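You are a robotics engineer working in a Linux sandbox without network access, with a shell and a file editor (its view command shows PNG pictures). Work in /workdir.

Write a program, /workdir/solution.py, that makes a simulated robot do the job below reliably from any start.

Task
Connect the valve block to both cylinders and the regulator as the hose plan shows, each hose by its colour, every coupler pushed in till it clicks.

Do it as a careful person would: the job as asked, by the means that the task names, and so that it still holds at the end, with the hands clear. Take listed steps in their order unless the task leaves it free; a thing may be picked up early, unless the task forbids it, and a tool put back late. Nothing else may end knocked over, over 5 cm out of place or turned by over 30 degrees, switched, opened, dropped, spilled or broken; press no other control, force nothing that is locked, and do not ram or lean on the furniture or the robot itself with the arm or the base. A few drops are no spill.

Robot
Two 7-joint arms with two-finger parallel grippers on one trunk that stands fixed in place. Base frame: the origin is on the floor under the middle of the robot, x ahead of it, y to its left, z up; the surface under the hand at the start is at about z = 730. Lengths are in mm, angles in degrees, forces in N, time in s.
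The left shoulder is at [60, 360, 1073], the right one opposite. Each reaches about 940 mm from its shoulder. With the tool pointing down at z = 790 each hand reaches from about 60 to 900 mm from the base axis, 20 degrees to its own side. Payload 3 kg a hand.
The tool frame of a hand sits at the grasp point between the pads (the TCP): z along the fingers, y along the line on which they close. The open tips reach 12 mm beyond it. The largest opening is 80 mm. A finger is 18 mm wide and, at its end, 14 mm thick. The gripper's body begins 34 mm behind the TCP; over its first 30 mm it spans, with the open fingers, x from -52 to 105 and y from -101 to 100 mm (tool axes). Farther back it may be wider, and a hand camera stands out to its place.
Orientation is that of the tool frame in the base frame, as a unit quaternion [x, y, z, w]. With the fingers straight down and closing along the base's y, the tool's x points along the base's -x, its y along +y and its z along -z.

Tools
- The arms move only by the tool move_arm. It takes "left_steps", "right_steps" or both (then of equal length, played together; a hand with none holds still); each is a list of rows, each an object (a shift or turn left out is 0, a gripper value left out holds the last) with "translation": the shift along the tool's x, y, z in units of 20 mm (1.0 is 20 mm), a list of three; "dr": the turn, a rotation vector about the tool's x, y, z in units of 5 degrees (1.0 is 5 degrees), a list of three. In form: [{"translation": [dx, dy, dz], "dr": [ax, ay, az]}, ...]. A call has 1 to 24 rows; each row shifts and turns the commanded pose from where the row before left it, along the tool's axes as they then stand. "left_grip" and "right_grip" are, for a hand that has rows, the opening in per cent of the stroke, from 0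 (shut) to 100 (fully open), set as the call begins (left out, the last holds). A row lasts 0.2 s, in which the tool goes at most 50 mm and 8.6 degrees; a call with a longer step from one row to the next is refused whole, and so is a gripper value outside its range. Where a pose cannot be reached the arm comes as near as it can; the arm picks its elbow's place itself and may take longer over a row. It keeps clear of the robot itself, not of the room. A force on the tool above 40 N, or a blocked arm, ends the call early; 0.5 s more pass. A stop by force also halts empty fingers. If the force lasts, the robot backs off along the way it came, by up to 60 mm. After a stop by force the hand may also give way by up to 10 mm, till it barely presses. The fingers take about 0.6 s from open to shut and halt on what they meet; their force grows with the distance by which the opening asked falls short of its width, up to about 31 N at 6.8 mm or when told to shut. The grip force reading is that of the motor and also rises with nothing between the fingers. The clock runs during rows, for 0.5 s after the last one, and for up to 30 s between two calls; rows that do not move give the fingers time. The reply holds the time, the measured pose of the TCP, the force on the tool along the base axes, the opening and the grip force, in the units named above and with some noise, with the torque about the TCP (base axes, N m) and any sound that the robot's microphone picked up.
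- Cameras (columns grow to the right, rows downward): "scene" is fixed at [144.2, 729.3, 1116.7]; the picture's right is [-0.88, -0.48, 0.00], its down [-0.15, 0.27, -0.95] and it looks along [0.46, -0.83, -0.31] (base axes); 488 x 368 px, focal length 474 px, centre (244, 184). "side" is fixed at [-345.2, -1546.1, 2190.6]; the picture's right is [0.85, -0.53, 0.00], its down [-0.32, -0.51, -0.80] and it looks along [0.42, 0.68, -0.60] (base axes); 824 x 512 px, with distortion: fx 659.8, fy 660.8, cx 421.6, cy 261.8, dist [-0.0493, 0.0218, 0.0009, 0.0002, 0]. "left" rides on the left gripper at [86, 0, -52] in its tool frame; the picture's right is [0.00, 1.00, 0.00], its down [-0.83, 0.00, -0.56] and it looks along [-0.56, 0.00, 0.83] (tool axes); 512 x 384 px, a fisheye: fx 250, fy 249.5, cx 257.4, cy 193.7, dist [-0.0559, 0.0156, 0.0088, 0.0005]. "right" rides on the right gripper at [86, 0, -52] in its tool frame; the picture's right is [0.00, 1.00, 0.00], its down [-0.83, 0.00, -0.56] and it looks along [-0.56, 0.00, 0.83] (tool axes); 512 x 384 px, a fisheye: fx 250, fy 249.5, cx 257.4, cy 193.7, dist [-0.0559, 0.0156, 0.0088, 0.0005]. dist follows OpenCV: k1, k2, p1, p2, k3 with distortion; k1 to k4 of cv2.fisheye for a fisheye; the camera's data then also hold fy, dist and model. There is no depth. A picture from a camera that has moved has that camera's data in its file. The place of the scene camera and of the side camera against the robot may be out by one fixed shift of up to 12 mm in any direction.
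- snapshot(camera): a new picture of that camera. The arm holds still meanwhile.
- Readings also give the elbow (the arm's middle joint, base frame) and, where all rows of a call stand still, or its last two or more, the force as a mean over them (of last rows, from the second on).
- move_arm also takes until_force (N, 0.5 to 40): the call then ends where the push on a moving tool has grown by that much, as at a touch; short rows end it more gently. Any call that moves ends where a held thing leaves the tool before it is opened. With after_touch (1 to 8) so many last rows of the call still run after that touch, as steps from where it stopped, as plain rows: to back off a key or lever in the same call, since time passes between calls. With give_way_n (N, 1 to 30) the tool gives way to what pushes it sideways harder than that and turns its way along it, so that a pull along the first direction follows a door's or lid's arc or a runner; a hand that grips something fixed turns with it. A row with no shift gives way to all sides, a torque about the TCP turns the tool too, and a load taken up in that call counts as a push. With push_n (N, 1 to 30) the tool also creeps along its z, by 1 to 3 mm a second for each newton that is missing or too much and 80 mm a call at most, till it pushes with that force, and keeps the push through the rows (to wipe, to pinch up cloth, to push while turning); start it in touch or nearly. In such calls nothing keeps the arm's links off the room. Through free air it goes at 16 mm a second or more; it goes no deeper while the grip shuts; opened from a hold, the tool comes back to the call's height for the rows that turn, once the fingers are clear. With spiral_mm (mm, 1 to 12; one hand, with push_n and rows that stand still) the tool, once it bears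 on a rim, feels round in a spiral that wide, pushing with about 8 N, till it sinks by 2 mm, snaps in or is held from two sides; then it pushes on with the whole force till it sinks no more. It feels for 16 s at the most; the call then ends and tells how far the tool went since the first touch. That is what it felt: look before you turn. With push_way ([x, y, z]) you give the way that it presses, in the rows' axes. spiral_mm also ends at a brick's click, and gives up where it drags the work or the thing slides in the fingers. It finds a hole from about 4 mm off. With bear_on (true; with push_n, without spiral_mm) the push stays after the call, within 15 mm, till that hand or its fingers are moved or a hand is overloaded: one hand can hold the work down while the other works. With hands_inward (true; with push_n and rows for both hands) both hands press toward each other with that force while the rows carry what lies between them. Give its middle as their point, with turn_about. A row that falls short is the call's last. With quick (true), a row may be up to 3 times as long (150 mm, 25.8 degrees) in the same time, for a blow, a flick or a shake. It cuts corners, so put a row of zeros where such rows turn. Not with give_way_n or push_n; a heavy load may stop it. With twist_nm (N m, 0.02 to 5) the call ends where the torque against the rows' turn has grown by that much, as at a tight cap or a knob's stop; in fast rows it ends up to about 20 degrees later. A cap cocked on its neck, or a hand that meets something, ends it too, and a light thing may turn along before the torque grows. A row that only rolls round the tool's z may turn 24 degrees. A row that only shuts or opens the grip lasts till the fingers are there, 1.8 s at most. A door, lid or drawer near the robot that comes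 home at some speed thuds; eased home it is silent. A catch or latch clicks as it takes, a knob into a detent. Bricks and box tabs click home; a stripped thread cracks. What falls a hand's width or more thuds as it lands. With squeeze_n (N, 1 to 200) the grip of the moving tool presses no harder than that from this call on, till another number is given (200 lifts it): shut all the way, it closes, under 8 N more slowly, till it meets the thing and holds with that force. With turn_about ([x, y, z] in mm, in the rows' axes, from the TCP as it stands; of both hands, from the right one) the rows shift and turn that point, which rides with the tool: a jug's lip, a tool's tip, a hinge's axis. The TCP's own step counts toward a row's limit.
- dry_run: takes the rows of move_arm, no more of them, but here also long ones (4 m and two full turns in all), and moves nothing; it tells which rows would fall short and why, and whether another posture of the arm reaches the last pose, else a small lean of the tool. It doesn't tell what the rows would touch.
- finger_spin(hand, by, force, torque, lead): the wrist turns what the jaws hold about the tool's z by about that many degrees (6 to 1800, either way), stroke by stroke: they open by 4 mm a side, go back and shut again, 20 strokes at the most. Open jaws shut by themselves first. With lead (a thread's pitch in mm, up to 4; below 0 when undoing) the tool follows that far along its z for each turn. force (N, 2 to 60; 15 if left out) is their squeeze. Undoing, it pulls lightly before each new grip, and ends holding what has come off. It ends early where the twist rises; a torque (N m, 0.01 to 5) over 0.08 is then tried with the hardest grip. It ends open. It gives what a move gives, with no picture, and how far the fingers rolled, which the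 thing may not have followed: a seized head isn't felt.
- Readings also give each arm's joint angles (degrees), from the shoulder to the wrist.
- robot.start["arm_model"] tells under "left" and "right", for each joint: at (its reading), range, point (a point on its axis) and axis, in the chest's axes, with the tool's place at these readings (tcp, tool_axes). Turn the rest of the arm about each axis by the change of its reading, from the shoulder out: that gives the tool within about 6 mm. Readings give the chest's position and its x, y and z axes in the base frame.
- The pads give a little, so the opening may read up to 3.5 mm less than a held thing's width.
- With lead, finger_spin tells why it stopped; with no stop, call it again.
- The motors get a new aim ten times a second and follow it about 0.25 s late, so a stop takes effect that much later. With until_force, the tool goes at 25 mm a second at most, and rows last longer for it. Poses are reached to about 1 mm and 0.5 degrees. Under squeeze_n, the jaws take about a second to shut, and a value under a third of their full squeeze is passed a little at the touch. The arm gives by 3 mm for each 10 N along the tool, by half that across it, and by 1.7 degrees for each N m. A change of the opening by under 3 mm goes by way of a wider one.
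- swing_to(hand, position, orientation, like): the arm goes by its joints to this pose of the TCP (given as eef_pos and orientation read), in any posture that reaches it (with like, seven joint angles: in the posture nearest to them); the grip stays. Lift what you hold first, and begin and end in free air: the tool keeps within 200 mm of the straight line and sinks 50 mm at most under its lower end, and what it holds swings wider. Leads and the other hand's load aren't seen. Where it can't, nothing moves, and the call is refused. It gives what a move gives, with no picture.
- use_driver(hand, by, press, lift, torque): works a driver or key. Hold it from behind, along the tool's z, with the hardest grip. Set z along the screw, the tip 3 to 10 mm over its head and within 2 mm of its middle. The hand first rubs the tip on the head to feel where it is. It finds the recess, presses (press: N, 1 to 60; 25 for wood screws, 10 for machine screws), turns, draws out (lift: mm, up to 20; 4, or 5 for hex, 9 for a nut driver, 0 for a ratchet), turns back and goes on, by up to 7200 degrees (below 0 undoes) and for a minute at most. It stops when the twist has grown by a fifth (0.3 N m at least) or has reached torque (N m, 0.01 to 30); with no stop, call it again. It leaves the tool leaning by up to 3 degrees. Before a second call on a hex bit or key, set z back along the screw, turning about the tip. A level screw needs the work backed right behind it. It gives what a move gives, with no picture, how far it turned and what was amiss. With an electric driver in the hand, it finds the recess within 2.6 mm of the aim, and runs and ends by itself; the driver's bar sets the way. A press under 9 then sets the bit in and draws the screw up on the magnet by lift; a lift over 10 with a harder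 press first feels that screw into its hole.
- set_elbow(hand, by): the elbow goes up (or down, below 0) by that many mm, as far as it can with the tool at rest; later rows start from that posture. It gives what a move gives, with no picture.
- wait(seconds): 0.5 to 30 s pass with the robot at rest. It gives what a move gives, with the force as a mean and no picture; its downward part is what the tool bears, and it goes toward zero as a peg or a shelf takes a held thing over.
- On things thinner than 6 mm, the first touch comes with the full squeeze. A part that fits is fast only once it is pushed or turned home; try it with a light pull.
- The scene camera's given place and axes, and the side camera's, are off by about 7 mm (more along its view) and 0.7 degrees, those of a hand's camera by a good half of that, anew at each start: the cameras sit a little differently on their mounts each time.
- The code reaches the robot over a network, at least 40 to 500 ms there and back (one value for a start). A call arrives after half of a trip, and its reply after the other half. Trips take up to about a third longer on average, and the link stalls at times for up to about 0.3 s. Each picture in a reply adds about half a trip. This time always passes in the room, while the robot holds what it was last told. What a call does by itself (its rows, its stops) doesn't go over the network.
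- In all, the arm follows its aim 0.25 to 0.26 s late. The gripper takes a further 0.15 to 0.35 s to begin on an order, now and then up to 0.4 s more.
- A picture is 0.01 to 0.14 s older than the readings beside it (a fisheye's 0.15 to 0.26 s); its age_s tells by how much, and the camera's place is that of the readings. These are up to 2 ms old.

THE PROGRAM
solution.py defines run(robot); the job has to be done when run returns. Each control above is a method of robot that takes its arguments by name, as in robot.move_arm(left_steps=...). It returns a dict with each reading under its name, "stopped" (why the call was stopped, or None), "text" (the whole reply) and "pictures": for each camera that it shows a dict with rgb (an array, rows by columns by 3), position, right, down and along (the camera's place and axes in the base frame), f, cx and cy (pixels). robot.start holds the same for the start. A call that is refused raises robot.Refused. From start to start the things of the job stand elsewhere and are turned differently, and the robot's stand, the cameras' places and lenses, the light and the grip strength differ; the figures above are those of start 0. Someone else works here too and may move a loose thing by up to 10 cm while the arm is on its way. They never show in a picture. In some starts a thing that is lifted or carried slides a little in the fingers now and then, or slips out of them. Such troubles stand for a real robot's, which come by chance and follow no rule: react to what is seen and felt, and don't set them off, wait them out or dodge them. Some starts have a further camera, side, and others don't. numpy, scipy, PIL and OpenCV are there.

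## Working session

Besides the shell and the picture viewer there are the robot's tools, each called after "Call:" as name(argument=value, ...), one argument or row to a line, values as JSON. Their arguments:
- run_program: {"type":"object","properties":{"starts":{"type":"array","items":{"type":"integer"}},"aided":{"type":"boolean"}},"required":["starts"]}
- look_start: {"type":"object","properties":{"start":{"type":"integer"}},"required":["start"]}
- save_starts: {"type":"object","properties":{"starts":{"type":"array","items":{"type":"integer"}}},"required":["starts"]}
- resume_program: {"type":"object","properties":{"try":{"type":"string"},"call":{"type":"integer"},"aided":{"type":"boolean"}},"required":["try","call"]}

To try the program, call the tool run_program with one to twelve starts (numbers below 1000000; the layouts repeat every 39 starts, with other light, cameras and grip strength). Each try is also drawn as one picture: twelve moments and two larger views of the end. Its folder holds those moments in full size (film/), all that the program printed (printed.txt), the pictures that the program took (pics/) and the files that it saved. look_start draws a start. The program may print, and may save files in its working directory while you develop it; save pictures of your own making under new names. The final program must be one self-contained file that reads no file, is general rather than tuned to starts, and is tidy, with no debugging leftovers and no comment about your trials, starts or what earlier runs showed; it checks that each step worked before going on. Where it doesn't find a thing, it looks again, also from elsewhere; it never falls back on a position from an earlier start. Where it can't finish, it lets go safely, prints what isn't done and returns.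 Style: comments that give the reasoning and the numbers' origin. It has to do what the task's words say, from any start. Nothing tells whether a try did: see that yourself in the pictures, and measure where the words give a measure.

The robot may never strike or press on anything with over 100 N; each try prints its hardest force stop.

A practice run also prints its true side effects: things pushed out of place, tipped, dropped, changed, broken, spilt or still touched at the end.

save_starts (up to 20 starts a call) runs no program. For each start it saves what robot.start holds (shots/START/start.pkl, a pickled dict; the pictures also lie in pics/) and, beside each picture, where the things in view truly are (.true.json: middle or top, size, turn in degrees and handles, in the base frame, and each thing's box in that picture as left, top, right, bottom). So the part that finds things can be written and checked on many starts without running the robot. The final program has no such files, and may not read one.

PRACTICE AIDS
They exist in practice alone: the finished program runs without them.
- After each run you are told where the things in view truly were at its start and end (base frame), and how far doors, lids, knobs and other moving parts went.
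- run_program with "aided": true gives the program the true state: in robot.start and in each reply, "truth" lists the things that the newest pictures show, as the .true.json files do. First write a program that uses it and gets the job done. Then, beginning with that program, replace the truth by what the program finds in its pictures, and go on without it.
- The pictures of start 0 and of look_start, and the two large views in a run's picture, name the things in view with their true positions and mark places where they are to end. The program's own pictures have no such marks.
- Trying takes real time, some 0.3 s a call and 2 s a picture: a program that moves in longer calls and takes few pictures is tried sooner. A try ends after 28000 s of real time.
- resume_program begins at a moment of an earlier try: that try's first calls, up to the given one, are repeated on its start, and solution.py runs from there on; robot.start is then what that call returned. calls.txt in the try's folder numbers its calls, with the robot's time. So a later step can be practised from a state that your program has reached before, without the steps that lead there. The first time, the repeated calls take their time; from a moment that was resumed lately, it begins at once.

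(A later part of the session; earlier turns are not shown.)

```bash
cd /workdir && sed -n 860,1297p solution.py
```

```text
        for index, place in enumerate(end.run[:60]):
            if index > 6 and self.lies_bare(end, index):
                cost = 1 + index * RUN_STEP / 40 + self.area(others, patch((-10, 10), (-6, 6)), place) / 15
                cost += self.area(self.anything, mirrored(patch((-10, 10), (8, 24))), place) / 12
                options.append((cost, index, PINCH_OPENING))
        options = [(cost + 5 * self.repeats("shift", end.colour, end.run[index]), index, opening)
                   for cost, index, opening in options]
        kept = []
        for cost, index, opening in sorted(options):
            x, y, yaw = end.run[index]
            pose = table_pose([x, y], nearest_angle(2 * yaw, 0) / 2, 0)     # the camera away from the rig
            if all(abs(index - other[1]) > 6 for other in kept) and fits(pose, self.job.filled):
                kept.append((cost, index, opening))
        return kept[:5]

    def shift(self, end, targets, lift):
        """Take hold of an end and lay it down in one of the (cost, run) given.

        The hand may face either way along the hose, and lean if that brings it into reach.
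        """
        pairs = sorted(product(self.holds(end), targets), key=lambda pair: pair[0][0] + pair[1][0])
        for (cost, index, opening), (more, run) in pairs:
            here, there = end.run[index], run[index]
            turn = nearest_angle(there[2] - here[2], 0)
            for lean in (0, 12, -12):
                ways = []
                for yaw in nearest_angle(here[2] + np.array([0, 180]), -turn / 2):
                    start, finish = table_pose(here[:2], yaw, lean), table_pose(there[:2], yaw + turn, lean)
                    if fits(start, self.job.filled) and fits(finish, self.job.filled):
                        ways.append(swing(start, finish, end.far, lift))
                for way in sorted(ways, key=lambda way: min(arm.strain(*way) for arm in self.job.arms)):
                    if arm := self.job.arm_for(*way):
                        return Step(cost + more, "shift", end.colour, arm, way, opening)
        return None

    def rake(self, end, cost):
        """Set the shut fingers down behind a hose at the rail and draw it out.

        About 100 mm from the coupler, the hose's end follows without swinging round. The hand
        leans far back, so that its body clears the blocks.
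        """
        others, options = self.others[end.colour], []
        for index, (x, y, yaw) in enumerate(end.run[:60]):
            along_rail = min(x, end.run[0, 0]) >= FREE_X + 20 and abs(heading(yaw)[0]) <= 0.75
            if index < 10 or not along_rail or not self.lies_bare(end, index):
                continue
            edge = end.run[np.abs(end.run[:, 1] - y) < 15, 0].max()
            for gap in (14, 10, 7, 21, 28):
                start = table_pose([edge + gap, y], 0, 22)
                if fits(start, self.job.filled):
                    more = abs(index * RUN_STEP - 110) / 50 + abs(gap - 14) / 5
                    more += self.area(others, patch((-8, 12), (-16, 16)), start[[0, 1, 3]]) / 25
                    more += 4 * self.repeats("rake", end.colour, start)
                    options.append((cost + more, start))
        for cost, start in sorted(options, key=lambda option: option[0])[:8]:
            way = [start, np.r_[FREE_X, start[1:]]]
            if arm := self.job.arm_for(*way):
                return Step(cost, "rake", end.colour, arm, way, 0)
        return None


# ---------------------------------------------------------------------------- doing a step

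HOVER_Z = 125.0     # from here up the gripper may turn anywhere in front of the rig
LOW_Z = 42.0        # the fingertips are still above anything that lies on the table
# A gripped coupler reads 15.6 or, rolled on its side, 13.8; a hose reads 5 and two hoses 11.
COUPLER_WIDTHS, HOSE_WIDTHS = (12.5, 18.0), (2.5, 8.0)


def at_height(pose, z):
    return np.r_[pose[:2], z, pose[3:]]


def must(done, trouble):
    if not done:
        raise Setback(trouble)


def touch_down(arm, pose, opening, gap=1.5, on_hose=False):
    """Lower the fingers to a gap over the table or, with on_hose, at least to a hose's top.

    They keep off the table, as the stiff arm jolts when they close while touching it.
    """
    def height():
        return arm.pose()[2] - pose[2]

    must(arm.go(at_height(pose, HOVER_Z), opening=opening), "the arm didn't get there")
    must(arm.go(at_height(pose, LOW_Z), step=20), "the way down is blocked")
    arm.settle(at_height(pose, LOW_Z))
    for _ in range(2):      # the first stop may be for a hose that gives way
        if arm.travel(shifted(arm.aim, z=4 - height()), step=5, until_force=5):
            arm.travel(shifted(arm.aim, z=gap - height()), step=1, until_force=3)
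            break
    must(height() < (7 if on_hose else 3.8), "something lies under the fingers")


def grip(arm, widths):
    arm.still(4, opening=0)
    must(widths[0] < arm.width() < widths[1], "the fingers didn't close on it alone")


def carry(arm, *poses, **options):
    width = arm.width()
    arrived = arm.go(*poses, **options)
    must(arm.width() > 0.7 * width, "it slipped out of the fingers")
    must(arrived, "the arm was stopped")


def lay_down(arm, pose):
    """Lower what is held to a pose on the table, or till it rests on something."""
    arm.travel(at_height(pose, min(arm.aim[2], LOW_Z)), step=15)
    arm.travel(shifted(pose, z=2.5), step=5, until_force=5)


def let_go(arm):
    """Open wide enough for any hose between the fingers to pass, and go straight up."""
    arm.still(3, opening=max(22, arm.width() + 6))
    arm.aim = arm.pose()
    arm.travel(shifted(arm.aim, z=25), step=12)
    arm.travel(at_height(arm.aim, max(arm.aim[2], 150)), step=30)


def rake(job, step):
    arm, (start, finish) = step.arm, step.way
    touch_down(arm, start, 0, on_hose=True)
    drawn = arm.travel(shifted(finish, z=2), step=5, until_force=12)
    arm.travel(shifted(arm.aim, x=5, z=6))      # upward, or the leaning fingertips would dig in
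    must(drawn, "the hose is caught")


def shift(job, step):
    arm, (start, *aloft, finish) = step.arm, step.way
    pinch = step.opening == PINCH_OPENING
    touch_down(arm, start, step.opening, on_hose=not pinch)
    grip(arm, HOSE_WIDTHS if pinch else COUPLER_WIDTHS)
    # Among plugged hoses a tug could draw out a coupler, which takes 30 N.
    care = {"until_force": 8, "step": 5} if job.filled.any() and start[0] > LANES[-1] - 20 else {"step": 18}
    try:
        carry(arm, *aloft, **care)
    except Setback:
        finish = at_height(arm.aim, start[2])
        raise
    finally:
        lay_down(arm, finish)


def plug(job, step):
    arm, (start, seat) = step.arm, step.way
    touch_down(arm, start, GRIP_OPENING, gap=1.1)       # gripped higher up, the hexagon can roll
    grip(arm, COUPLER_WIDTHS)
    seat = shifted(seat, z=arm.pose()[2] - start[2])
    # High up the hose passes over the earlier loops instead of pushing them.
    before = at_height(shifted(seat, x=-60), HOVER_Z)
    try:
        carry(arm, at_height(start, HOVER_Z), before, shifted(seat, x=-30, z=26), step=25)
        must(held_colour(arm) == step.colour, "it is another hose's coupler")
        push_home(arm, seat)
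    except Setback:
        if arm.width() > HOSE_WIDTHS[0]:        # put back whatever is still held
            if arm.aim[0] > before[0]:
                arm.go(np.r_[before[0], arm.aim[1:]], step=10)
            arm.go(at_height(arm.aim, HOVER_Z), at_height(start, HOVER_Z), step=25)
            lay_down(arm, start)
        raise
    job.filled[step.port] = True


def held_colour(arm):
    """The colour of the hose just behind the held coupler, which itself is in the shade.

    The hose strays to either side, so the best strip of 4 mm counts. A coloured hose fills
    nearly all of that, the bluish metal beside a black one a third at most.
    """
    view, black = arm.look(), COLOURS.index("black")
    spots = np.insert(patch((-45, -34), (-7, 7), 0.5), 2, -4.5, 1).reshape(29, -1, 3)   # from the TCP
    ratio = sample(view.rgb, view.project(arm.pose()[:3] + spots)) / arm.table_colour
    lines = classify(ratio.astype(np.float32), 1.0)[..., :black].mean(1)
    shares = ndimage.uniform_filter1d(lines, 9, axis=0, mode="constant").max(0)
    return shares.argmax() if shares.max() > 0.6 else black


def press(arm, force, spiral):
    """Feel for the hole with the coupler's tip and push; whether it clicked."""
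    reply = arm.still(3, push_n=force, spiral_mm=spiral, push_way=(tool_axes(arm.aim).T @ [1, 0, 0]).tolist())
    arm.aim = arm.pose()
    must(arm.width() > HOSE_WIDTHS[1], "it slipped out of the fingers")
    return any(line.startswith("heard") and "snap" in line for line in reply["text"].splitlines())


def press_again(arm, seat):
    """Grip a coupler anew that sticks in its port short of the click, and push harder."""
    for _ in range(2):
        arm.still(3, opening=21)
        must(arm.travel(shifted(seat, x=-5, z=-2), step=5, until_force=10), "the fingers don't get round it")
        arm.settle(shifted(seat, x=-5, z=-2))
        grip(arm, COUPLER_WIDTHS)
        if press(arm, 28, 3):
            return True
    return False


def push_home(arm, seat):
    """Bring the tip to 6 mm before its port and press; then once more with a wider search."""
    front = shifted(seat, x=BODY_END - TIP_END - 6)
    for spiral in (7, 12):
        for force in (6, 10):
            if arm.travel(shifted(front, x=-6), front, step=5, until_force=force):
                break
        arm.settle(front)
        if press(arm, 20, spiral) or (arm.aim[0] > seat[0] - 8 and press_again(arm, seat)):
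            return
        arm.travel(np.r_[front[0], arm.aim[1:]], step=5)
    raise Setback("the coupler didn't go in")


def stand_off(view, port):
    """How far short of home a coupler stands: infinity at a bare port, None if it can't be told.

    Its ferrule, 27 to 37 before the port when home, is bright in all of R, G and B; the hexagon
    and the hose on either side are dark in one at least. A hose's pull tilts the coupler, so
    that is looked for along a fan of lines.
    """
    def light(offsets):
        uv = view.project(PORTS[port] + np.insert(offsets, 2, 5, -1))
        return (sample(view.rgb, uv) / view.arm.table_colour).min(-1)

    along, shifts = np.arange(-70, -9, 0.5), np.arange(-3, 15, 0.5)
    fan = along[:, None] * heading(np.arange(-9, 10))[:, None]
    lines = np.log(ndimage.uniform_filter1d(light(fan), 3, axis=0) + 0.05)

    def mean(rear, front):
        return np.array([lines[:, (rear <= along + shift) & (along + shift <= front)].mean(1)
                         for shift in shifts])

    contrast = (mean(-37, -27) - np.maximum(mean(-26, -16), mean(-46, -38))).max(1)
    if contrast.max() > 0.55:       # a coupler gives 0.75 or more, a bare port 0.4 at most
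        return shifts[contrast.argmax()]
    # A hexagon has 0.43 at most of the light of the block's face beside it, a bare port over 0.6.
    under, beside = (light(mirrored(patch((-16, -10), across))[None]) for across in ((0, 4), (12, 16)))
    return np.inf if under.mean() > 0.55 * beside.mean() else None


ACTIONS = {"plug": plug, "shift": shift, "rake": rake}


# ---------------------------------------------------------------------------- the job

def look_pose(x, y, height):
    """The pose that puts the camera about over a place, short of the rig's solid parts."""
    return tool_pose([min(x + 60, -25), y, height], 0, -20)


class Job:
    """The two arms, what is known of the rig, and the order of the work."""

    MOST_STEPS = 70     # nearly three times the 25 steps that five hoses take
    # (x, outward, z, yaw, lean): unlike enough to tell the camera's seat from the rig's place.
    STUDY_POSES = ((-130, 0, 190, 0, 22), (-70, 150, 120, 0, 22), (-110, -50, 130, -35, 5),
                   (-70, 60, 110, 35, 15), (-50, -20, 100, 0, 15))

    def __init__(self, robot):
        self.robot = robot
        self.arms = [Arm(robot, hand) for hand in HANDS]
        self.plan = None
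        self.filled = np.zeros(len(PORTS), bool)
        self.lanes = {}     # the x of each hose's lane, till all are laid out
        self.spent = []     # the steps since a coupler last went in

    def easier_arm(self, *poses):
        return min(self.arms, key=lambda arm: arm.strain(*poses))

    def arm_for(self, *poses):
        """The arm that reaches these poses more easily; None if neither reaches them."""
        arm = self.easier_arm(*poses)
        return arm if arm.strain(*poses) < 1 else None

    def stand_by(self, arm):
        """Take an arm out of the other's way, high at its own side."""
        pose = tool_pose((np.array([340, arm.side * 600, 1100]) - arm.rig[:3]) @ arm.rig_axes)
        if np.abs(arm.aim - pose).max() > 5:
            arm.go(pose)

    def make_way(self, arm, *poses):
        """Send the other arm aside unless it is well clear of these poses (a gripper is 202 wide)."""
        other = self.arms[arm is self.arms[0]]
        if any(arm.side * (pose[1] - other.aim[1]) < 380 for pose in poses):
            self.stand_by(other)

    def view_from(self, arm, pose):
        self.make_way(arm, pose)
        if np.abs(arm.aim - pose).max() > 5:
            arm.go(pose, rest=2)    # the rest rows outlast the lag of the arm and the picture
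        return arm.look()

    def set_up(self):
        """Find the rig, looking again from elsewhere if need be, and let each hand study it."""
        views = [View(arm, self.robot.start["pictures"][arm.hand]) for arm in self.arms]
        rig = find_rig(views)
        for x, y, lean in ((450, 220, 0), (520, 330, 10), (560, 180, 20)):
            if rig is None:
                rig = find_rig([self.view_from(arm, tool_pose([x, arm.side * y, 330], 0, lean))
                                for arm in self.arms])
        if rig is None:
            raise Unfinished("the row of ports wasn't found")
        for arm in self.arms:
            arm.set_rig(rig)
        for arm in self.arms:
            self.stand_by(self.arms[arm is self.arms[0]])
            self.study_rig(arm)
        if self.plan is None:
            raise Unfinished("the hose plan couldn't be read")

    def study_rig(self, arm):
        """Read the plan, and look at the ports from near and far and from both sides."""
        side, views = arm.side, []
        y = side * 75 - 15
        for x, aside in ((-60, 0), (-30, -side * 70), (-30, side * 70)):
            if self.plan is None:
                self.plan = read_plan(self.view_from(arm, tool_pose([x, y + aside, 320], 0, 40)))
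        for higher in (0, 30):
            for x, aside, z, yaw, lean in self.STUDY_POSES:
                pose = tool_pose([x - higher, y + side * aside, z + higher], side * yaw, lean)
                views.append(self.view_from(arm, pose))
            found = calibrate(arm, views)
            arm.go(shifted(arm.aim, x=-60, z=100))
            if found:
                return
        raise Unfinished("the ports couldn't be measured")

    def survey(self):
        """Each hand looks at its half of the table, the one that worked last going first."""
        survey = Survey()
        for arm in sorted(self.arms, key=lambda arm: arm.aim[2]):
            inner, outer = (look_pose(x, arm.side * 240 - 30, 260) for x in (-140, -350))
            for pose in sorted((inner, outer), key=lambda pose: abs(pose[0] - arm.aim[0])):
                survey.add(self.view_from(arm, pose))
                if pose is outer:       # out here the hand has room to stray
                    arm.reset_posture()
        return survey

    def next_step(self, survey):
        """The best step by this survey. Plugging begins once all hoses are seen and laid out."""
        planner = Planner(self, Table(survey, self.plan, self.filled))
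        step = self.lanes is not None and planner.lay_out()
        if not step and len(planner.hoses) == len(set(self.plan[~self.filled])):
            self.lanes = None
        return step or (planner.connect() if self.lanes is None else None)

    def choose(self):
        """The next step, checked from close by; None if nothing more can be done."""
        survey = self.survey()
        further = [look_pose(x, y, 200) for x in (-380, -230, -70) for y in (-450, -200, 100, 380)]
        for _ in range(len(further) + 6):
            step = self.next_step(survey)
            if step is None:
                if not further:
                    return None
                pose = further.pop()
            elif survey.shows_closely(step.way[0]):
                return step
            else:
                pose = look_pose(*step.way[0][:2], 150)
            # The hand that is to do the step looks itself, unless that stretches its arm.
            arm = step.arm if step and step.arm.strain(pose) < 0.9 else self.easier_arm(pose)
            survey.add(self.view_from(arm, pose))
        return step

    def do(self, step):
        """Carry out a step; whatever comes of it, the hand ends open and above the table."""
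        self.make_way(step.arm, *step.way)
        self.spent.append(step)
        if step.lane:
            self.lanes[step.colour] = step.lane
        try:
            ACTIONS[step.kind](self, step)
        except Setback as trouble:
            print(f"{step.kind} {COLOURS[step.colour]}: {trouble}")
            self.spent.append(step)     # a step that fails counts double
        finally:
            let_go(step.arm)
        if step.kind == "plug":
            if self.filled[step.port]:
                self.spent = []
            else:
                self.check_port(step.port)

    def check_port(self, port):
        """See whether a port has its coupler, and press it again if it stands out.

        A latched coupler has 3 mm of play; one that hasn't clicked sticks 4 to 5 short.
        If a hose is in the way of all three looks, the click decides.
        """
        seat = seated_pose(port, 15)
        arm = self.easier_arm(seat)
        for x, z in ((-25, 140), (-35, 125), (-25, 150)):
            short = stand_off(self.view_from(arm, tool_pose([x, PORT_Y[port], z])), port)
            if short is None:
                continue
            self.filled[port] &= short <= 3.5
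            home = short <= 2.5
            if np.isinf(short) or (home and self.filled[port]):
                return
            try:
                must(arm.go(at_height(shifted(seat, x=-5), HOVER_Z)), "the arm didn't get there")
                self.filled[port] |= press_again(arm, seat) or home
            except Setback as trouble:
                print(f"press at {PORT_NAMES[port]}: {trouble}")
            finally:
                let_go(arm)

    def work(self):
        """Do steps till none is left, then check all ports, and go on if one turns out empty."""
        for _ in range(self.MOST_STEPS):
            step = None if self.filled.all() else self.choose()
            if step:
                self.do(step)
                continue
            before = self.filled.copy()
            for port in range(len(PORTS)):
                self.check_port(port)
            if self.filled.all():
                return
            if (self.filled == before).all():
                raise Unfinished("no loose coupler can be found or freed")
        raise Unfinished("too many steps have failed")


def run(robot):
    job = Job(robot)
    try:
        job.set_up()
        job.work()
        print("All ten couplers are home in their ports.")
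    except (Unfinished, robot.Refused) as reason:
        left = ", ".join(name for name, filled in zip(PORT_NAMES, job.filled) if not filled)
        print(f"Not finished: {reason}. Ports without a hose: {left}.")
    for arm in sorted(job.arms, key=lambda arm: arm.aim[2]):
        job.stand_by(arm)
```

```bash
cd /workdir && for d in runs/024_*; do echo "== $d"; cat $d/printed.txt; tail -1 $d/calls.txt | cut -c1-150; done; ls runs/024_start74
```

```text
== runs/024_start56
All ten couplers are home in their ports.
588 1233.1 s move_arm
== runs/024_start57
All ten couplers are home in their ports.
607 1153.2 s move_arm
== runs/024_start58
All ten couplers are home in their ports.
626 1229.2 s move_arm
== runs/024_start60
All ten couplers are home in their ports.
658 1268.2 s move_arm
== runs/024_start62
All ten couplers are home in their ports.
604 1267.8 s move_arm
== runs/024_start63
All ten couplers are home in their ports.
584 1151.7 s move_arm
== runs/024_start64
All ten couplers are home in their ports.
570 1054.1 s move_arm
== runs/024_start65
All ten couplers are home in their ports.
584 1092.7 s move_arm
== runs/024_start68
All ten couplers are home in their ports.
616 1287.8 s move_arm
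== runs/024_start71
All ten couplers are home in their ports.
567 1118.2 s move_arm
== runs/024_start72
shift red: the arm was stopped
All ten couplers are home in their ports.
717 1593.5 s move_arm
== runs/024_start74
shift black: the way down is blocked
shift black: the way down is blocked
plug black: the way down is blocked
All ten couplers are home in their ports.
745 1430.4 s move_arm
calls.txt
film
film.png
pics
printed.txt
solution.py
```

Call:
run_program(
  starts=[75,76,77,80,81,82,85,86,87,88,89,123],
  aided=false,
)

```text
start 75: the program ran to its end; ended at 1193 s after 669 calls; force stops 0; side effects: none; picture: runs/025_start75/film.png
truly, at the start (base frame, mm): red air hose middle [533.0, 4.0, 734.0]; red coupler middle [511.0, 261.0, 737.0], turned 5.0 degrees; red coupler middle [555.0, -252.0, 737.0], turned -175.0 degrees; yellow air hose middle [441.0, -90.0, 734.0]; yellow coupler middle [453.0, 167.0, 737.0], turned -3.0 degrees; yellow coupler middle [429.0, -347.0, 737.0], turned 177.0 degrees; green air hose middle [640.0, 22.0, 738.0]; green coupler middle [610.0, 278.0, 737.0], turned -175.0 degrees; green coupler middle [698.0, -228.0, 738.0], turned 20.0 degrees; black air hose middle [539.0, -107.0, 735.0]; black coupler middle [546.0, 150.0, 738.0], turned -3.0 degrees; black coupler middle [549.0, -365.0, 737.0], turned -175.0 degrees; blue air hose middle [654.0, -42.0, 734.0]; blue coupler middle [689.0, 213.0, 737.0], turned -2.0 degrees; blue coupler middle [595.0, -292.0, 737.0], turned 167.0 degrees
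truly, at the end (base frame, mm): red air hose middle [566.0, 125.0, 754.0]; red coupler middle [698.0, 171.0, 775.0], turned -90.0 degrees; red coupler middle [698.0, 61.0, 775.0], turned -90.0 degrees; yellow air hose middle [572.0, -77.0, 755.0]; yellow coupler middle [698.0, 21.0, 775.0], turned -90.0 degrees; yellow coupler middle [698.0, -189.0, 775.0], turned -90.0 degrees; green air hose middle [588.0, 133.0, 753.0]; green coupler middle [699.0, 291.0, 775.0], turned 91.0 degrees; green coupler middle [698.0, -19.0, 775.0], turned 90.0 degrees; black air hose middle [577.0, -179.0, 752.0]; black coupler middle [698.0, -59.0, 775.0], turned -90.0 degrees; black coupler middle [698.0, -309.0, 775.0], turned -90.0 degrees; blue air hose middle [592.0, -259.0, 752.0]; blue coupler middle [698.0, -99.0, 775.0], turned -90.0 degrees; blue coupler middle [698.0, -424.0, 775.0], turned -90.0 degrees; steel rest block middle [270.0, -820.0, 772.0], turned -90.0 degrees
plug red: it slipped out of the fingers
All ten couplers are home in their ports.

start 76: the program ran to its end; ended at 1324 s after 596 calls; force stops 0; side effects: none; picture: runs/025_start76/film.png
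truly, at the start (base frame, mm): red air hose middle [734.0, 3.0, 734.0]; red coupler middle [747.0, 260.0, 737.0], turned -3.0 degrees; red coupler middle [723.0, -254.0, 737.0], turned 178.0 degrees; yellow air hose middle [489.0, -153.0, 734.0]; yellow coupler middle [455.0, 102.0, 737.0], turned 8.0 degrees; yellow coupler middle [523.0, -409.0, 737.0], turned -172.0 degrees; green air hose middle [695.0, -76.0, 735.0]; green coupler middle [689.0, 180.0, 737.0], turned 4.0 degrees; green coupler middle [645.0, -323.0, 738.0], turned 156.0 degrees; black air hose middle [540.0, -166.0, 734.0]; black coupler middle [506.0, 89.0, 737.0], turned 8.0 degrees; black coupler middle [574.0, -422.0, 737.0], turned -172.0 degrees; blue air hose middle [684.0, -230.0, 734.0]; blue coupler middle [628.0, 20.0, 737.0], turned 8.0 degrees; blue coupler middle [734.0, -481.0, 737.0], turned -175.0 degrees
truly, at the end (base frame, mm): red air hose middle [617.0, 7.0, 755.0]; red coupler middle [748.0, 71.0, 775.0], turned 90.0 degrees; red coupler middle [748.0, -39.0, 775.0], turned 90.0 degrees; yellow air hose middle [622.0, -177.0, 757.0]; yellow coupler middle [748.0, -79.0, 775.0], turned -90.0 degrees; yellow coupler middle [748.0, -289.0, 775.0], turned -90.0 degrees; green air hose middle [636.0, 38.0, 762.0]; green coupler middle [749.0, 191.0, 775.0], turned -90.0 degrees; green coupler middle [748.0, -119.0, 775.0], turned -90.0 degrees; black air hose middle [627.0, -280.0, 752.0]; black coupler middle [748.0, -159.0, 775.0], turned -90.0 degrees; black coupler middle [748.0, -409.0, 775.0], turned -90.0 degrees; blue air hose middle [642.0, -365.0, 756.0]; blue coupler middle [748.0, -199.0, 774.0], turned 90.0 degrees; blue coupler middle [748.0, -524.0,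 775.0], turned 90.0 degrees
All ten couplers are home in their ports.

start 77: the program ran to its end; ended at 1209 s after 604 calls; force stops 0; side effects: none; picture: runs/025_start77/film.png
truly, at the start (base frame, mm): red air hose middle [528.0, -50.0, 734.0]; red coupler middle [493.0, 205.0, 737.0], turned 8.0 degrees; red coupler middle [563.0, -305.0, 737.0], turned -172.0 degrees; yellow air hose middle [442.0, -140.0, 735.0]; yellow coupler middle [517.0, 102.0, 738.0], turned -29.0 degrees; yellow coupler middle [411.0, -394.0, 737.0], turned 174.0 degrees; green air hose middle [665.0, -61.0, 734.0]; green coupler middle [647.0, 196.0, 737.0], turned 4.0 degrees; green coupler middle [684.0, -317.0, 737.0], turned -176.0 degrees; black air hose middle [476.0, -52.0, 734.0]; black coupler middle [438.0, 203.0, 737.0], turned 7.0 degrees; black coupler middle [507.0, -307.0, 737.0], turned -173.0 degrees; blue air hose middle [612.0, -252.0, 734.0]; blue coupler middle [578.0, 3.0, 737.0], turned 8.0 degrees; blue coupler middle [647.0, -507.0, 737.0], turned -172.0 degrees
truly, at the end (base frame, mm): red air hose middle [566.0, 21.0, 753.0]; red coupler middle [698.0, 71.0, 775.0], turned -90.0 degrees; red coupler middle [698.0, -39.0, 775.0], turned -90.0 degrees; yellow air hose middle [572.0, -179.0, 753.0]; yellow coupler middle [698.0, -79.0, 775.0], turned -90.0 degrees; yellow coupler middle [698.0, -289.0, 775.0], turned -90.0 degrees; green air hose middle [589.0, 36.0, 754.0]; green coupler middle [698.0, 191.0, 775.0], turned -89.0 degrees; green coupler middle [698.0, -119.0, 775.0], turned -90.0 degrees; black air hose middle [577.0, -279.0, 752.0]; black coupler middle [698.0, -159.0, 775.0], turned -90.0 degrees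; black coupler middle [698.0, -409.0, 775.0], turned -90.0 degrees; blue air hose middle [590.0, -364.0, 755.0]; blue coupler middle [698.0, -199.0, 774.0], turned 92.0 degrees; blue coupler middle [698.0, -524.0, 775.0], turned 88.0 degrees
All ten couplers are home in their ports.

start 80: the program ran to its end; ended at 1148 s after 540 calls; force stops 0; side effects: none; picture: runs/025_start80/film.png
truly, at the start (base frame, mm): red air hose middle [506.0, 8.0, 737.0]; red coupler middle [515.0, 263.0, 737.0], turned 6.0 degrees; red coupler middle [436.0, -234.0, 738.0], turned 155.0 degrees; yellow air hose middle [453.0, -83.0, 734.0]; yellow coupler middle [421.0, 173.0, 737.0], turned 7.0 degrees; yellow coupler middle [486.0, -338.0, 737.0], turned -173.0 degrees; green air hose middle [676.0, 55.0, 734.0]; green coupler middle [666.0, 312.0, 737.0], turned 1.0 degrees; green coupler middle [688.0, -202.0, 737.0], turned -177.0 degrees; black air hose middle [520.0, -43.0, 734.0]; black coupler middle [489.0, 212.0, 737.0], turned 7.0 degrees; black coupler middle [552.0, -299.0, 737.0], turned -173.0 degrees; blue air hose middle [632.0, -106.0, 734.0]; blue coupler middle [678.0, 147.0, 738.0], turned -12.0 degrees; blue coupler middle [596.0, -361.0, 737.0], turned 174.0 degrees; hose plan middle [900.0, 19.0, 898.0], turned -91.0 degrees
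truly, at the end (base frame, mm): red air hose middle [567.0, 125.0, 754.0]; red coupler middle [698.0, 171.0, 775.0], turned -90.0 degrees; red coupler middle [698.0, 61.0, 775.0], turned -90.0 degrees; yellow air hose middle [572.0, -80.0, 753.0]; yellow coupler middle [698.0, 21.0, 775.0], turned -90.0 degrees; yellow coupler middle [698.0, -189.0, 775.0], turned -90.0 degrees; green air hose middle [589.0, 137.0, 753.0]; green coupler middle [698.0, 291.0, 775.0], turned -90.0 degrees; green coupler middle [698.0, -19.0, 775.0], turned -90.0 degrees; black air hose middle [577.0, -180.0, 752.0]; black coupler middle [698.0, -59.0, 775.0], turned -90.0 degrees; black coupler middle [698.0, -309.0, 775.0], turned -90.0 degrees; blue air hose middle [592.0, -260.0, 752.0]; blue coupler middle [698.0, -99.0, 775.0], turned -90.0 degrees; blue coupler middle [698.0, -424.0, 775.0], turned -89.0 degrees; steel rest block middle [270.0, -820.0, 772.0], turned -90.0 degrees
All ten couplers are home in their ports.

start 81: the program ran to its end; ended at 1135 s after 562 calls; force stops 0; side effects: none; picture: runs/025_start81/film.png
truly, at the start (base frame, mm): red air hose middle [557.0, -17.0, 734.0]; red coupler middle [559.0, 241.0, 737.0], turned 0.0 degrees; red coupler middle [555.0, -274.0, 737.0], turned 180.0 degrees; yellow air hose middle [492.0, -155.0, 734.0]; yellow coupler middle [468.0, 101.0, 737.0], turned 7.0 degrees; yellow coupler middle [505.0, -412.0, 737.0], turned -179.0 degrees; green air hose middle [612.0, 51.0, 736.0]; green coupler middle [652.0, 303.0, 737.0], turned -4.0 degrees; green coupler middle [507.0, -177.0, 743.0], turned 142.0 degrees; black air hose middle [514.0, -29.0, 734.0]; black coupler middle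 [504.0, 229.0, 737.0], turned 3.0 degrees; black coupler middle [523.0, -286.0, 737.0], turned -176.0 degrees; blue air hose middle [604.0, -87.0, 734.0]; blue coupler middle [577.0, 169.0, 737.0], turned 6.0 degrees; blue coupler middle [632.0, -342.0, 737.0], turned -176.0 degrees; hose plan middle [883.0, -73.0, 898.0], turned -90.0 degrees
truly, at the end (base frame, mm): red air hose middle [567.0, 125.0, 752.0]; red coupler middle [699.0, 171.0, 775.0], turned -90.0 degrees; red coupler middle [699.0, 61.0, 775.0], turned -90.0 degrees; yellow air hose middle [572.0, -77.0, 756.0]; yellow coupler middle [698.0, 21.0, 775.0], turned -90.0 degrees; yellow coupler middle [698.0, -189.0, 775.0], turned -90.0 degrees; green air hose middle [586.0, 139.0, 760.0]; green coupler middle [699.0, 291.0, 775.0], turned -90.0 degrees; green coupler middle [698.0, -19.0, 775.0], turned -90.0 degrees; black air hose middle [577.0, -181.0, 751.0]; black coupler middle [698.0, -59.0, 775.0], turned -90.0 degrees; black coupler middle [698.0, -309.0, 775.0], turned -90.0 degrees; blue air hose middle [592.0, -259.0, 752.0]; blue coupler middle [698.0, -99.0, 775.0], turned -90.0 degrees; blue coupler middle [698.0, -424.0, 775.0], turned -90.0 degrees; steel rest block middle [270.0, -820.0, 772.0], turned -90.0 degrees
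shift black: something lies under the fingers
All ten couplers are home in their ports.

start 82: the program ran to its end; ended at 1257 s after 577 calls; force stops 1, the hardest at 40 N; side effects: none; picture: runs/025_start82/film.png
truly, at the start (base frame, mm): red air hose middle [538.0, 55.0, 734.0]; red coupler middle [505.0, 310.0, 737.0], turned 7.0 degrees; red coupler middle [569.0, -201.0, 737.0], turned -173.0 degrees; yellow air hose middle [469.0, -137.0, 737.0]; yellow coupler middle [514.0, 115.0, 738.0], turned -14.0 degrees; yellow coupler middle [473.0, -393.0, 737.0], turned -173.0 degrees; green air hose middle [656.0, 66.0, 734.0]; green coupler middle [662.0, 324.0, 737.0], turned -1.0 degrees; green coupler middle [651.0, -191.0, 737.0], turned 179.0 degrees; black air hose middle [487.0, -85.0, 734.0]; black coupler middle [430.0, 165.0, 737.0], turned 9.0 degrees; black coupler middle [542.0, -336.0, 737.0], turned -171.0 degrees; blue air hose middle [604.0, -57.0, 734.0]; blue coupler middle [589.0, 200.0, 737.0], turned 3.0 degrees; blue coupler middle [618.0, -314.0, 737.0], turned -177.0 degrees; hose plan middle [899.0, 0.0, 898.0], turned -91.0 degrees
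truly, at the end (base frame, mm): red air hose middle [567.0, 125.0, 754.0]; red coupler middle [698.0, 171.0, 775.0], turned -90.0 degrees; red coupler middle [698.0, 61.0, 775.0], turned -90.0 degrees; yellow air hose middle [572.0, -82.0, 756.0]; yellow coupler middle [698.0, 21.0, 775.0], turned -90.0 degrees; yellow coupler middle [698.0, -189.0, 775.0], turned -90.0 degrees; green air hose middle [588.0, 139.0, 751.0]; green coupler middle [699.0, 291.0, 775.0], turned -90.0 degrees; green coupler middle [698.0, -19.0, 775.0], turned -90.0 degrees; black air hose middle [577.0, -180.0, 752.0]; black coupler middle [698.0, -59.0, 775.0], turned -90.0 degrees; black coupler middle [698.0, -309.0, 775.0], turned -90.0 degrees; blue air hose middle [592.0, -259.0, 753.0]; blue coupler middle [698.0, -99.0, 775.0], turned -90.0 degrees; blue coupler middle [698.0, -424.0, 775.0], turned -90.0 degrees; steel rest block middle [270.0, -820.0, 772.0], turned -90.0 degrees
All ten couplers are home in their ports.

start 85: the program ran to its end; ended at 1357 s after 658 calls; force stops 0; side effects: none; picture: runs/025_start85/film.png
truly, at the start (base frame, mm): red air hose middle [549.0, -84.0, 734.0]; red coupler middle [529.0, 172.0, 737.0], turned 4.0 degrees; red coupler middle [568.0, -341.0, 737.0], turned -176.0 degrees; yellow air hose middle [457.0, -53.0, 734.0]; yellow coupler middle [484.0, 203.0, 737.0], turned -6.0 degrees; yellow coupler middle [430.0, -310.0, 737.0], turned 174.0 degrees; green air hose middle [686.0, -55.0, 734.0]; green coupler middle [686.0, 202.0, 737.0], turned 0.0 degrees; green coupler middle [686.0, -313.0, 737.0], turned -180.0 degrees; black air hose middle [513.0, -203.0, 734.0]; black coupler middle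 [474.0, 51.0, 742.0], turned 14.0 degrees; black coupler middle [520.0, -459.0, 737.0], turned 178.0 degrees; blue air hose middle [663.0, -206.0, 734.0]; blue coupler middle [654.0, 51.0, 737.0], turned 2.0 degrees; blue coupler middle [672.0, -463.0, 737.0], turned -178.0 degrees
truly, at the end (base frame, mm): red air hose middle [566.0, 26.0, 753.0]; red coupler middle [698.0, 71.0, 775.0], turned -90.0 degrees; red coupler middle [698.0, -39.0, 774.0], turned -88.0 degrees; yellow air hose middle [572.0, -179.0, 753.0]; yellow coupler middle [698.0, -79.0, 775.0], turned -90.0 degrees; yellow coupler middle [698.0, -289.0, 775.0], turned -90.0 degrees; green air hose middle [589.0, 37.0, 754.0]; green coupler middle [699.0, 191.0, 775.0], turned -89.0 degrees; green coupler middle [698.0, -119.0, 775.0], turned -91.0 degrees; black air hose middle [576.0, -281.0, 752.0]; black coupler middle [698.0, -159.0, 775.0], turned -91.0 degrees; black coupler middle [698.0, -409.0, 775.0], turned -90.0 degrees; blue air hose middle [592.0, -359.0, 752.0]; blue coupler middle [698.0, -199.0, 774.0], turned -90.0 degrees; blue coupler middle [698.0, -524.0, 775.0], turned -90.0 degrees
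All ten couplers are home in their ports.

start 86: the program ran to its end; ended at 1273 s after 605 calls; force stops 0; side effects: none; picture: runs/025_start86/film.png
truly, at the start (base frame, mm): red air hose middle [571.0, -156.0, 734.0]; red coupler middle [554.0, 99.0, 737.0], turned 5.0 degrees; red coupler middle [541.0, -407.0, 737.0], turned 162.0 degrees; yellow air hose middle [497.0, -67.0, 734.0]; yellow coupler middle [539.0, 187.0, 737.0], turned -10.0 degrees; yellow coupler middle [455.0, -321.0, 737.0], turned 171.0 degrees; green air hose middle [618.0, -33.0, 734.0]; green coupler middle [584.0, 222.0, 737.0], turned 8.0 degrees; green coupler middle [651.0, -289.0, 737.0], turned -172.0 degrees; black air hose middle [542.0, -252.0, 739.0]; black coupler middle [509.0, 3.0, 738.0], turned -172.0 degrees; black coupler middle [593.0, -504.0, 737.0], turned 15.0 degrees; blue air hose middle [692.0, -191.0, 734.0]; blue coupler middle [694.0, 66.0, 737.0], turned 0.0 degrees; blue coupler middle [690.0, -449.0, 737.0], turned 180.0 degrees; hose plan middle [876.0, -182.0, 898.0], turned -91.0 degrees
truly, at the end (base frame, mm): red air hose middle [566.0, 25.0, 754.0]; red coupler middle [698.0, 71.0, 775.0], turned -90.0 degrees; red coupler middle [698.0, -39.0, 775.0], turned -90.0 degrees; yellow air hose middle [572.0, -179.0, 753.0]; yellow coupler middle [698.0, -79.0, 775.0], turned -90.0 degrees; yellow coupler middle [698.0, -289.0, 775.0], turned -90.0 degrees; green air hose middle [588.0, 39.0, 751.0]; green coupler middle [698.0, 191.0, 775.0], turned -90.0 degrees; green coupler middle [698.0, -119.0, 775.0], turned -90.0 degrees; black air hose middle [576.0, -286.0, 754.0]; black coupler middle [698.0,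 -159.0, 775.0], turned 90.0 degrees; black coupler middle [698.0, -409.0, 775.0], turned 88.0 degrees; blue air hose middle [592.0, -360.0, 754.0]; blue coupler middle [698.0, -199.0, 775.0], turned -90.0 degrees; blue coupler middle [698.0, -524.0, 775.0], turned -90.0 degrees
All ten couplers are home in their ports.

start 87: the program ran to its end; ended at 1414 s after 667 calls; force stops 0; side effects: none; picture: runs/025_start87/film.png
truly, at the start (base frame, mm): red air hose middle [559.0, -104.0, 734.0]; red coupler middle [558.0, 154.0, 737.0], turned 1.0 degrees; red coupler middle [562.0, -361.0, 737.0], turned -178.0 degrees; yellow air hose middle [450.0, -111.0, 734.0]; yellow coupler middle [444.0, 146.0, 737.0], turned 2.0 degrees; yellow coupler middle [459.0, -369.0, 737.0], turned -177.0 degrees; green air hose middle [687.0, -131.0, 734.0]; green coupler middle [674.0, 126.0, 737.0], turned 2.0 degrees; green coupler middle [697.0, -388.0, 737.0], turned -179.0 degrees; black air hose middle [535.0, -12.0, 734.0]; black coupler middle [556.0, 241.0, 737.0], turned -12.0 degrees; black coupler middle [576.0, -264.0, 738.0], turned -160.0 degrees; blue air hose middle [643.0, -49.0, 734.0]; blue coupler middle [605.0, 206.0, 737.0], turned 9.0 degrees; blue coupler middle [662.0, -305.0, 737.0], turned 180.0 degrees
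truly, at the end (base frame, mm): red air hose middle [567.0, 76.0, 754.0]; red coupler middle [699.0, 121.0, 775.0], turned -90.0 degrees; red coupler middle [698.0, 11.0, 775.0], turned -90.0 degrees; yellow air hose middle [572.0, -128.0, 753.0]; yellow coupler middle [698.0, -29.0, 775.0], turned -90.0 degrees; yellow coupler middle [698.0, -239.0, 775.0], turned -91.0 degrees; green air hose middle [589.0, 89.0, 751.0]; green coupler middle [699.0, 241.0, 775.0], turned -90.0 degrees; green coupler middle [698.0, -69.0, 775.0], turned -90.0 degrees; black air hose middle [576.0, -231.0, 754.0]; black coupler middle [698.0, -109.0, 775.0], turned -91.0 degrees; black coupler middle [698.0, -359.0, 775.0], turned -91.0 degrees; blue air hose middle [592.0, -310.0, 752.0]; blue coupler middle [698.0, -149.0, 775.0], turned -90.0 degrees; blue coupler middle [698.0, -474.0, 775.0], turned -89.0 degrees; steel rest block middle [270.0, -870.0, 772.0], turned -90.0 degrees
All ten couplers are home in their ports.

start 88: the program ran to its end; ended at 1308 s after 696 calls; force stops 0; side effects: none; picture: runs/025_start88/film.png
truly, at the start (base frame, mm): red air hose middle [630.0, 33.0, 734.0]; red coupler middle [573.0, 283.0, 737.0], turned 10.0 degrees; red coupler middle [696.0, -216.0, 742.0], turned -165.0 degrees; yellow air hose middle [472.0, -164.0, 734.0]; yellow coupler middle [436.0, 91.0, 737.0], turned 8.0 degrees; yellow coupler middle [508.0, -419.0, 737.0], turned -172.0 degrees; green air hose middle [679.0, -106.0, 734.0]; green coupler middle [616.0, 140.0, 737.0], turned 21.0 degrees; green coupler middle [665.0, -354.0, 737.0], turned 163.0 degrees; black air hose middle [614.0, -159.0, 735.0]; black coupler middle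 [694.0, 86.0, 738.0], turned -18.0 degrees; black coupler middle [547.0, -408.0, 737.0], turned 169.0 degrees; blue air hose middle [608.0, -63.0, 744.0]; blue coupler middle [643.0, 180.0, 740.0], turned -42.0 degrees; blue coupler middle [689.0, -295.0, 744.0], turned -143.0 degrees; hose plan middle [886.0, -14.0, 898.0], turned -95.0 degrees
truly, at the end (base frame, mm): red air hose middle [567.0, 126.0, 754.0]; red coupler middle [698.0, 171.0, 775.0], turned -90.0 degrees; red coupler middle [698.0, 61.0, 775.0], turned -90.0 degrees; yellow air hose middle [572.0, -79.0, 754.0]; yellow coupler middle [698.0, 21.0, 775.0], turned -90.0 degrees; yellow coupler middle [698.0, -189.0, 775.0], turned -90.0 degrees; green air hose middle [589.0, 139.0, 751.0]; green coupler middle [698.0, 291.0, 775.0], turned -90.0 degrees; green coupler middle [699.0, -19.0, 775.0], turned -90.0 degrees; black air hose middle [577.0, -180.0, 751.0]; black coupler middle [698.0, -59.0, 775.0], turned -90.0 degrees; black coupler middle [698.0, -309.0, 775.0], turned -90.0 degrees; blue air hose middle [590.0, -259.0, 758.0]; blue coupler middle [698.0, -99.0, 775.0], turned -90.0 degrees; blue coupler middle [698.0, -424.0, 775.0], turned -90.0 degrees; steel rest block middle [270.0, -820.0, 772.0], turned -90.0 degrees
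shift black: the way down is blocked
shift black: the way down is blocked
shift black: the way down is blocked
All ten couplers are home in their ports.

start 89: the program ran to its end; ended at 1291 s after 665 calls; force stops 0; side effects: none; picture: runs/025_start89/film.png
truly, at the start (base frame, mm): red air hose middle [563.0, 25.0, 734.0]; red coupler middle [558.0, 283.0, 737.0], turned 1.0 degrees; red coupler middle [568.0, -232.0, 737.0], turned -179.0 degrees; yellow air hose middle [442.0, -41.0, 734.0]; yellow coupler middle [481.0, 214.0, 737.0], turned -9.0 degrees; yellow coupler middle [402.0, -295.0, 737.0], turned 171.0 degrees; green air hose middle [626.0, -118.0, 735.0]; green coupler middle [685.0, 126.0, 738.0], turned -28.0 degrees; green coupler middle [624.0, -374.0, 737.0], turned -178.0 degrees; black air hose middle [490.0, -83.0, 734.0]; black coupler middle [522.0, 172.0, 737.0], turned -7.0 degrees; black coupler middle [459.0, -339.0, 737.0], turned 173.0 degrees; blue air hose middle [642.0, 25.0, 734.0]; blue coupler middle [610.0, 279.0, 737.0], turned 4.0 degrees; blue coupler middle [672.0, -230.0, 737.0], turned -176.0 degrees
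truly, at the end (base frame, mm): red air hose middle [567.0, 126.0, 754.0]; red coupler middle [698.0, 171.0, 775.0], turned -90.0 degrees; red coupler middle [699.0, 61.0, 775.0], turned -90.0 degrees; yellow air hose middle [572.0, -79.0, 753.0]; yellow coupler middle [698.0, 21.0, 775.0], turned -90.0 degrees; yellow coupler middle [698.0, -189.0, 775.0], turned -90.0 degrees; green air hose middle [588.0, 139.0, 751.0]; green coupler middle [698.0, 291.0, 775.0], turned -90.0 degrees; green coupler middle [698.0, -19.0, 775.0], turned -90.0 degrees; black air hose middle [577.0, -180.0, 752.0]; black coupler middle [698.0, -59.0, 775.0], turned -90.0 degrees; black coupler middle [698.0, -309.0, 775.0], turned -90.0 degrees; blue air hose middle [592.0, -264.0, 756.0]; blue coupler middle [698.0, -99.0, 775.0], turned 91.0 degrees; blue coupler middle [698.0, -424.0, 775.0], turned 90.0 degrees; steel rest block middle [270.0, -820.0, 772.0], turned -90.0 degrees
All ten couplers are home in their ports.

start 123: the program ran to its end; ended at 1197 s after 573 calls; force stops 0; side effects: none; picture: runs/025_start123/film.png
truly, at the start (base frame, mm): red air hose middle [523.0, 38.0, 735.0]; red coupler middle [498.0, 293.0, 737.0], turned 4.0 degrees; red coupler middle [512.0, -215.0, 738.0], turned 167.0 degrees; yellow air hose middle [447.0, -61.0, 734.0]; yellow coupler middle [411.0, 194.0, 737.0], turned 8.0 degrees; yellow coupler middle [482.0, -316.0, 737.0], turned -172.0 degrees; green air hose middle [676.0, -28.0, 734.0]; green coupler middle [673.0, 230.0, 737.0], turned 1.0 degrees; green coupler middle [680.0, -285.0, 737.0], turned -179.0 degrees; black air hose middle [547.0, -104.0, 735.0]; black coupler middle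 [548.0, 152.0, 738.0], turned -5.0 degrees; black coupler middle [560.0, -361.0, 737.0], turned -178.0 degrees; blue air hose middle [622.0, -89.0, 734.0]; blue coupler middle [603.0, 168.0, 737.0], turned 4.0 degrees; blue coupler middle [640.0, -346.0, 737.0], turned -176.0 degrees; hose plan middle [875.0, 9.0, 898.0], turned -89.0 degrees
truly, at the end (base frame, mm): red air hose middle [566.0, 121.0, 754.0]; red coupler middle [698.0, 171.0, 775.0], turned -90.0 degrees; red coupler middle [698.0, 61.0, 775.0], turned -90.0 degrees; yellow air hose middle [572.0, -78.0, 754.0]; yellow coupler middle [698.0, 21.0, 775.0], turned -90.0 degrees; yellow coupler middle [698.0, -189.0, 775.0], turned -90.0 degrees; green air hose middle [588.0, 138.0, 751.0]; green coupler middle [698.0, 291.0, 775.0], turned -89.0 degrees; green coupler middle [698.0, -19.0, 775.0], turned -90.0 degrees; black air hose middle [577.0, -180.0, 752.0]; black coupler middle [698.0, -59.0, 775.0], turned -90.0 degrees; black coupler middle [698.0, -309.0, 775.0], turned -90.0 degrees; blue air hose middle [592.0, -259.0, 753.0]; blue coupler middle [698.0, -99.0, 775.0], turned -90.0 degrees; blue coupler middle [698.0, -424.0, 775.0], turned -90.0 degrees; steel rest block middle [270.0, -820.0, 772.0], turned -90.0 degrees
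All ten couplers are home in their ports.
```

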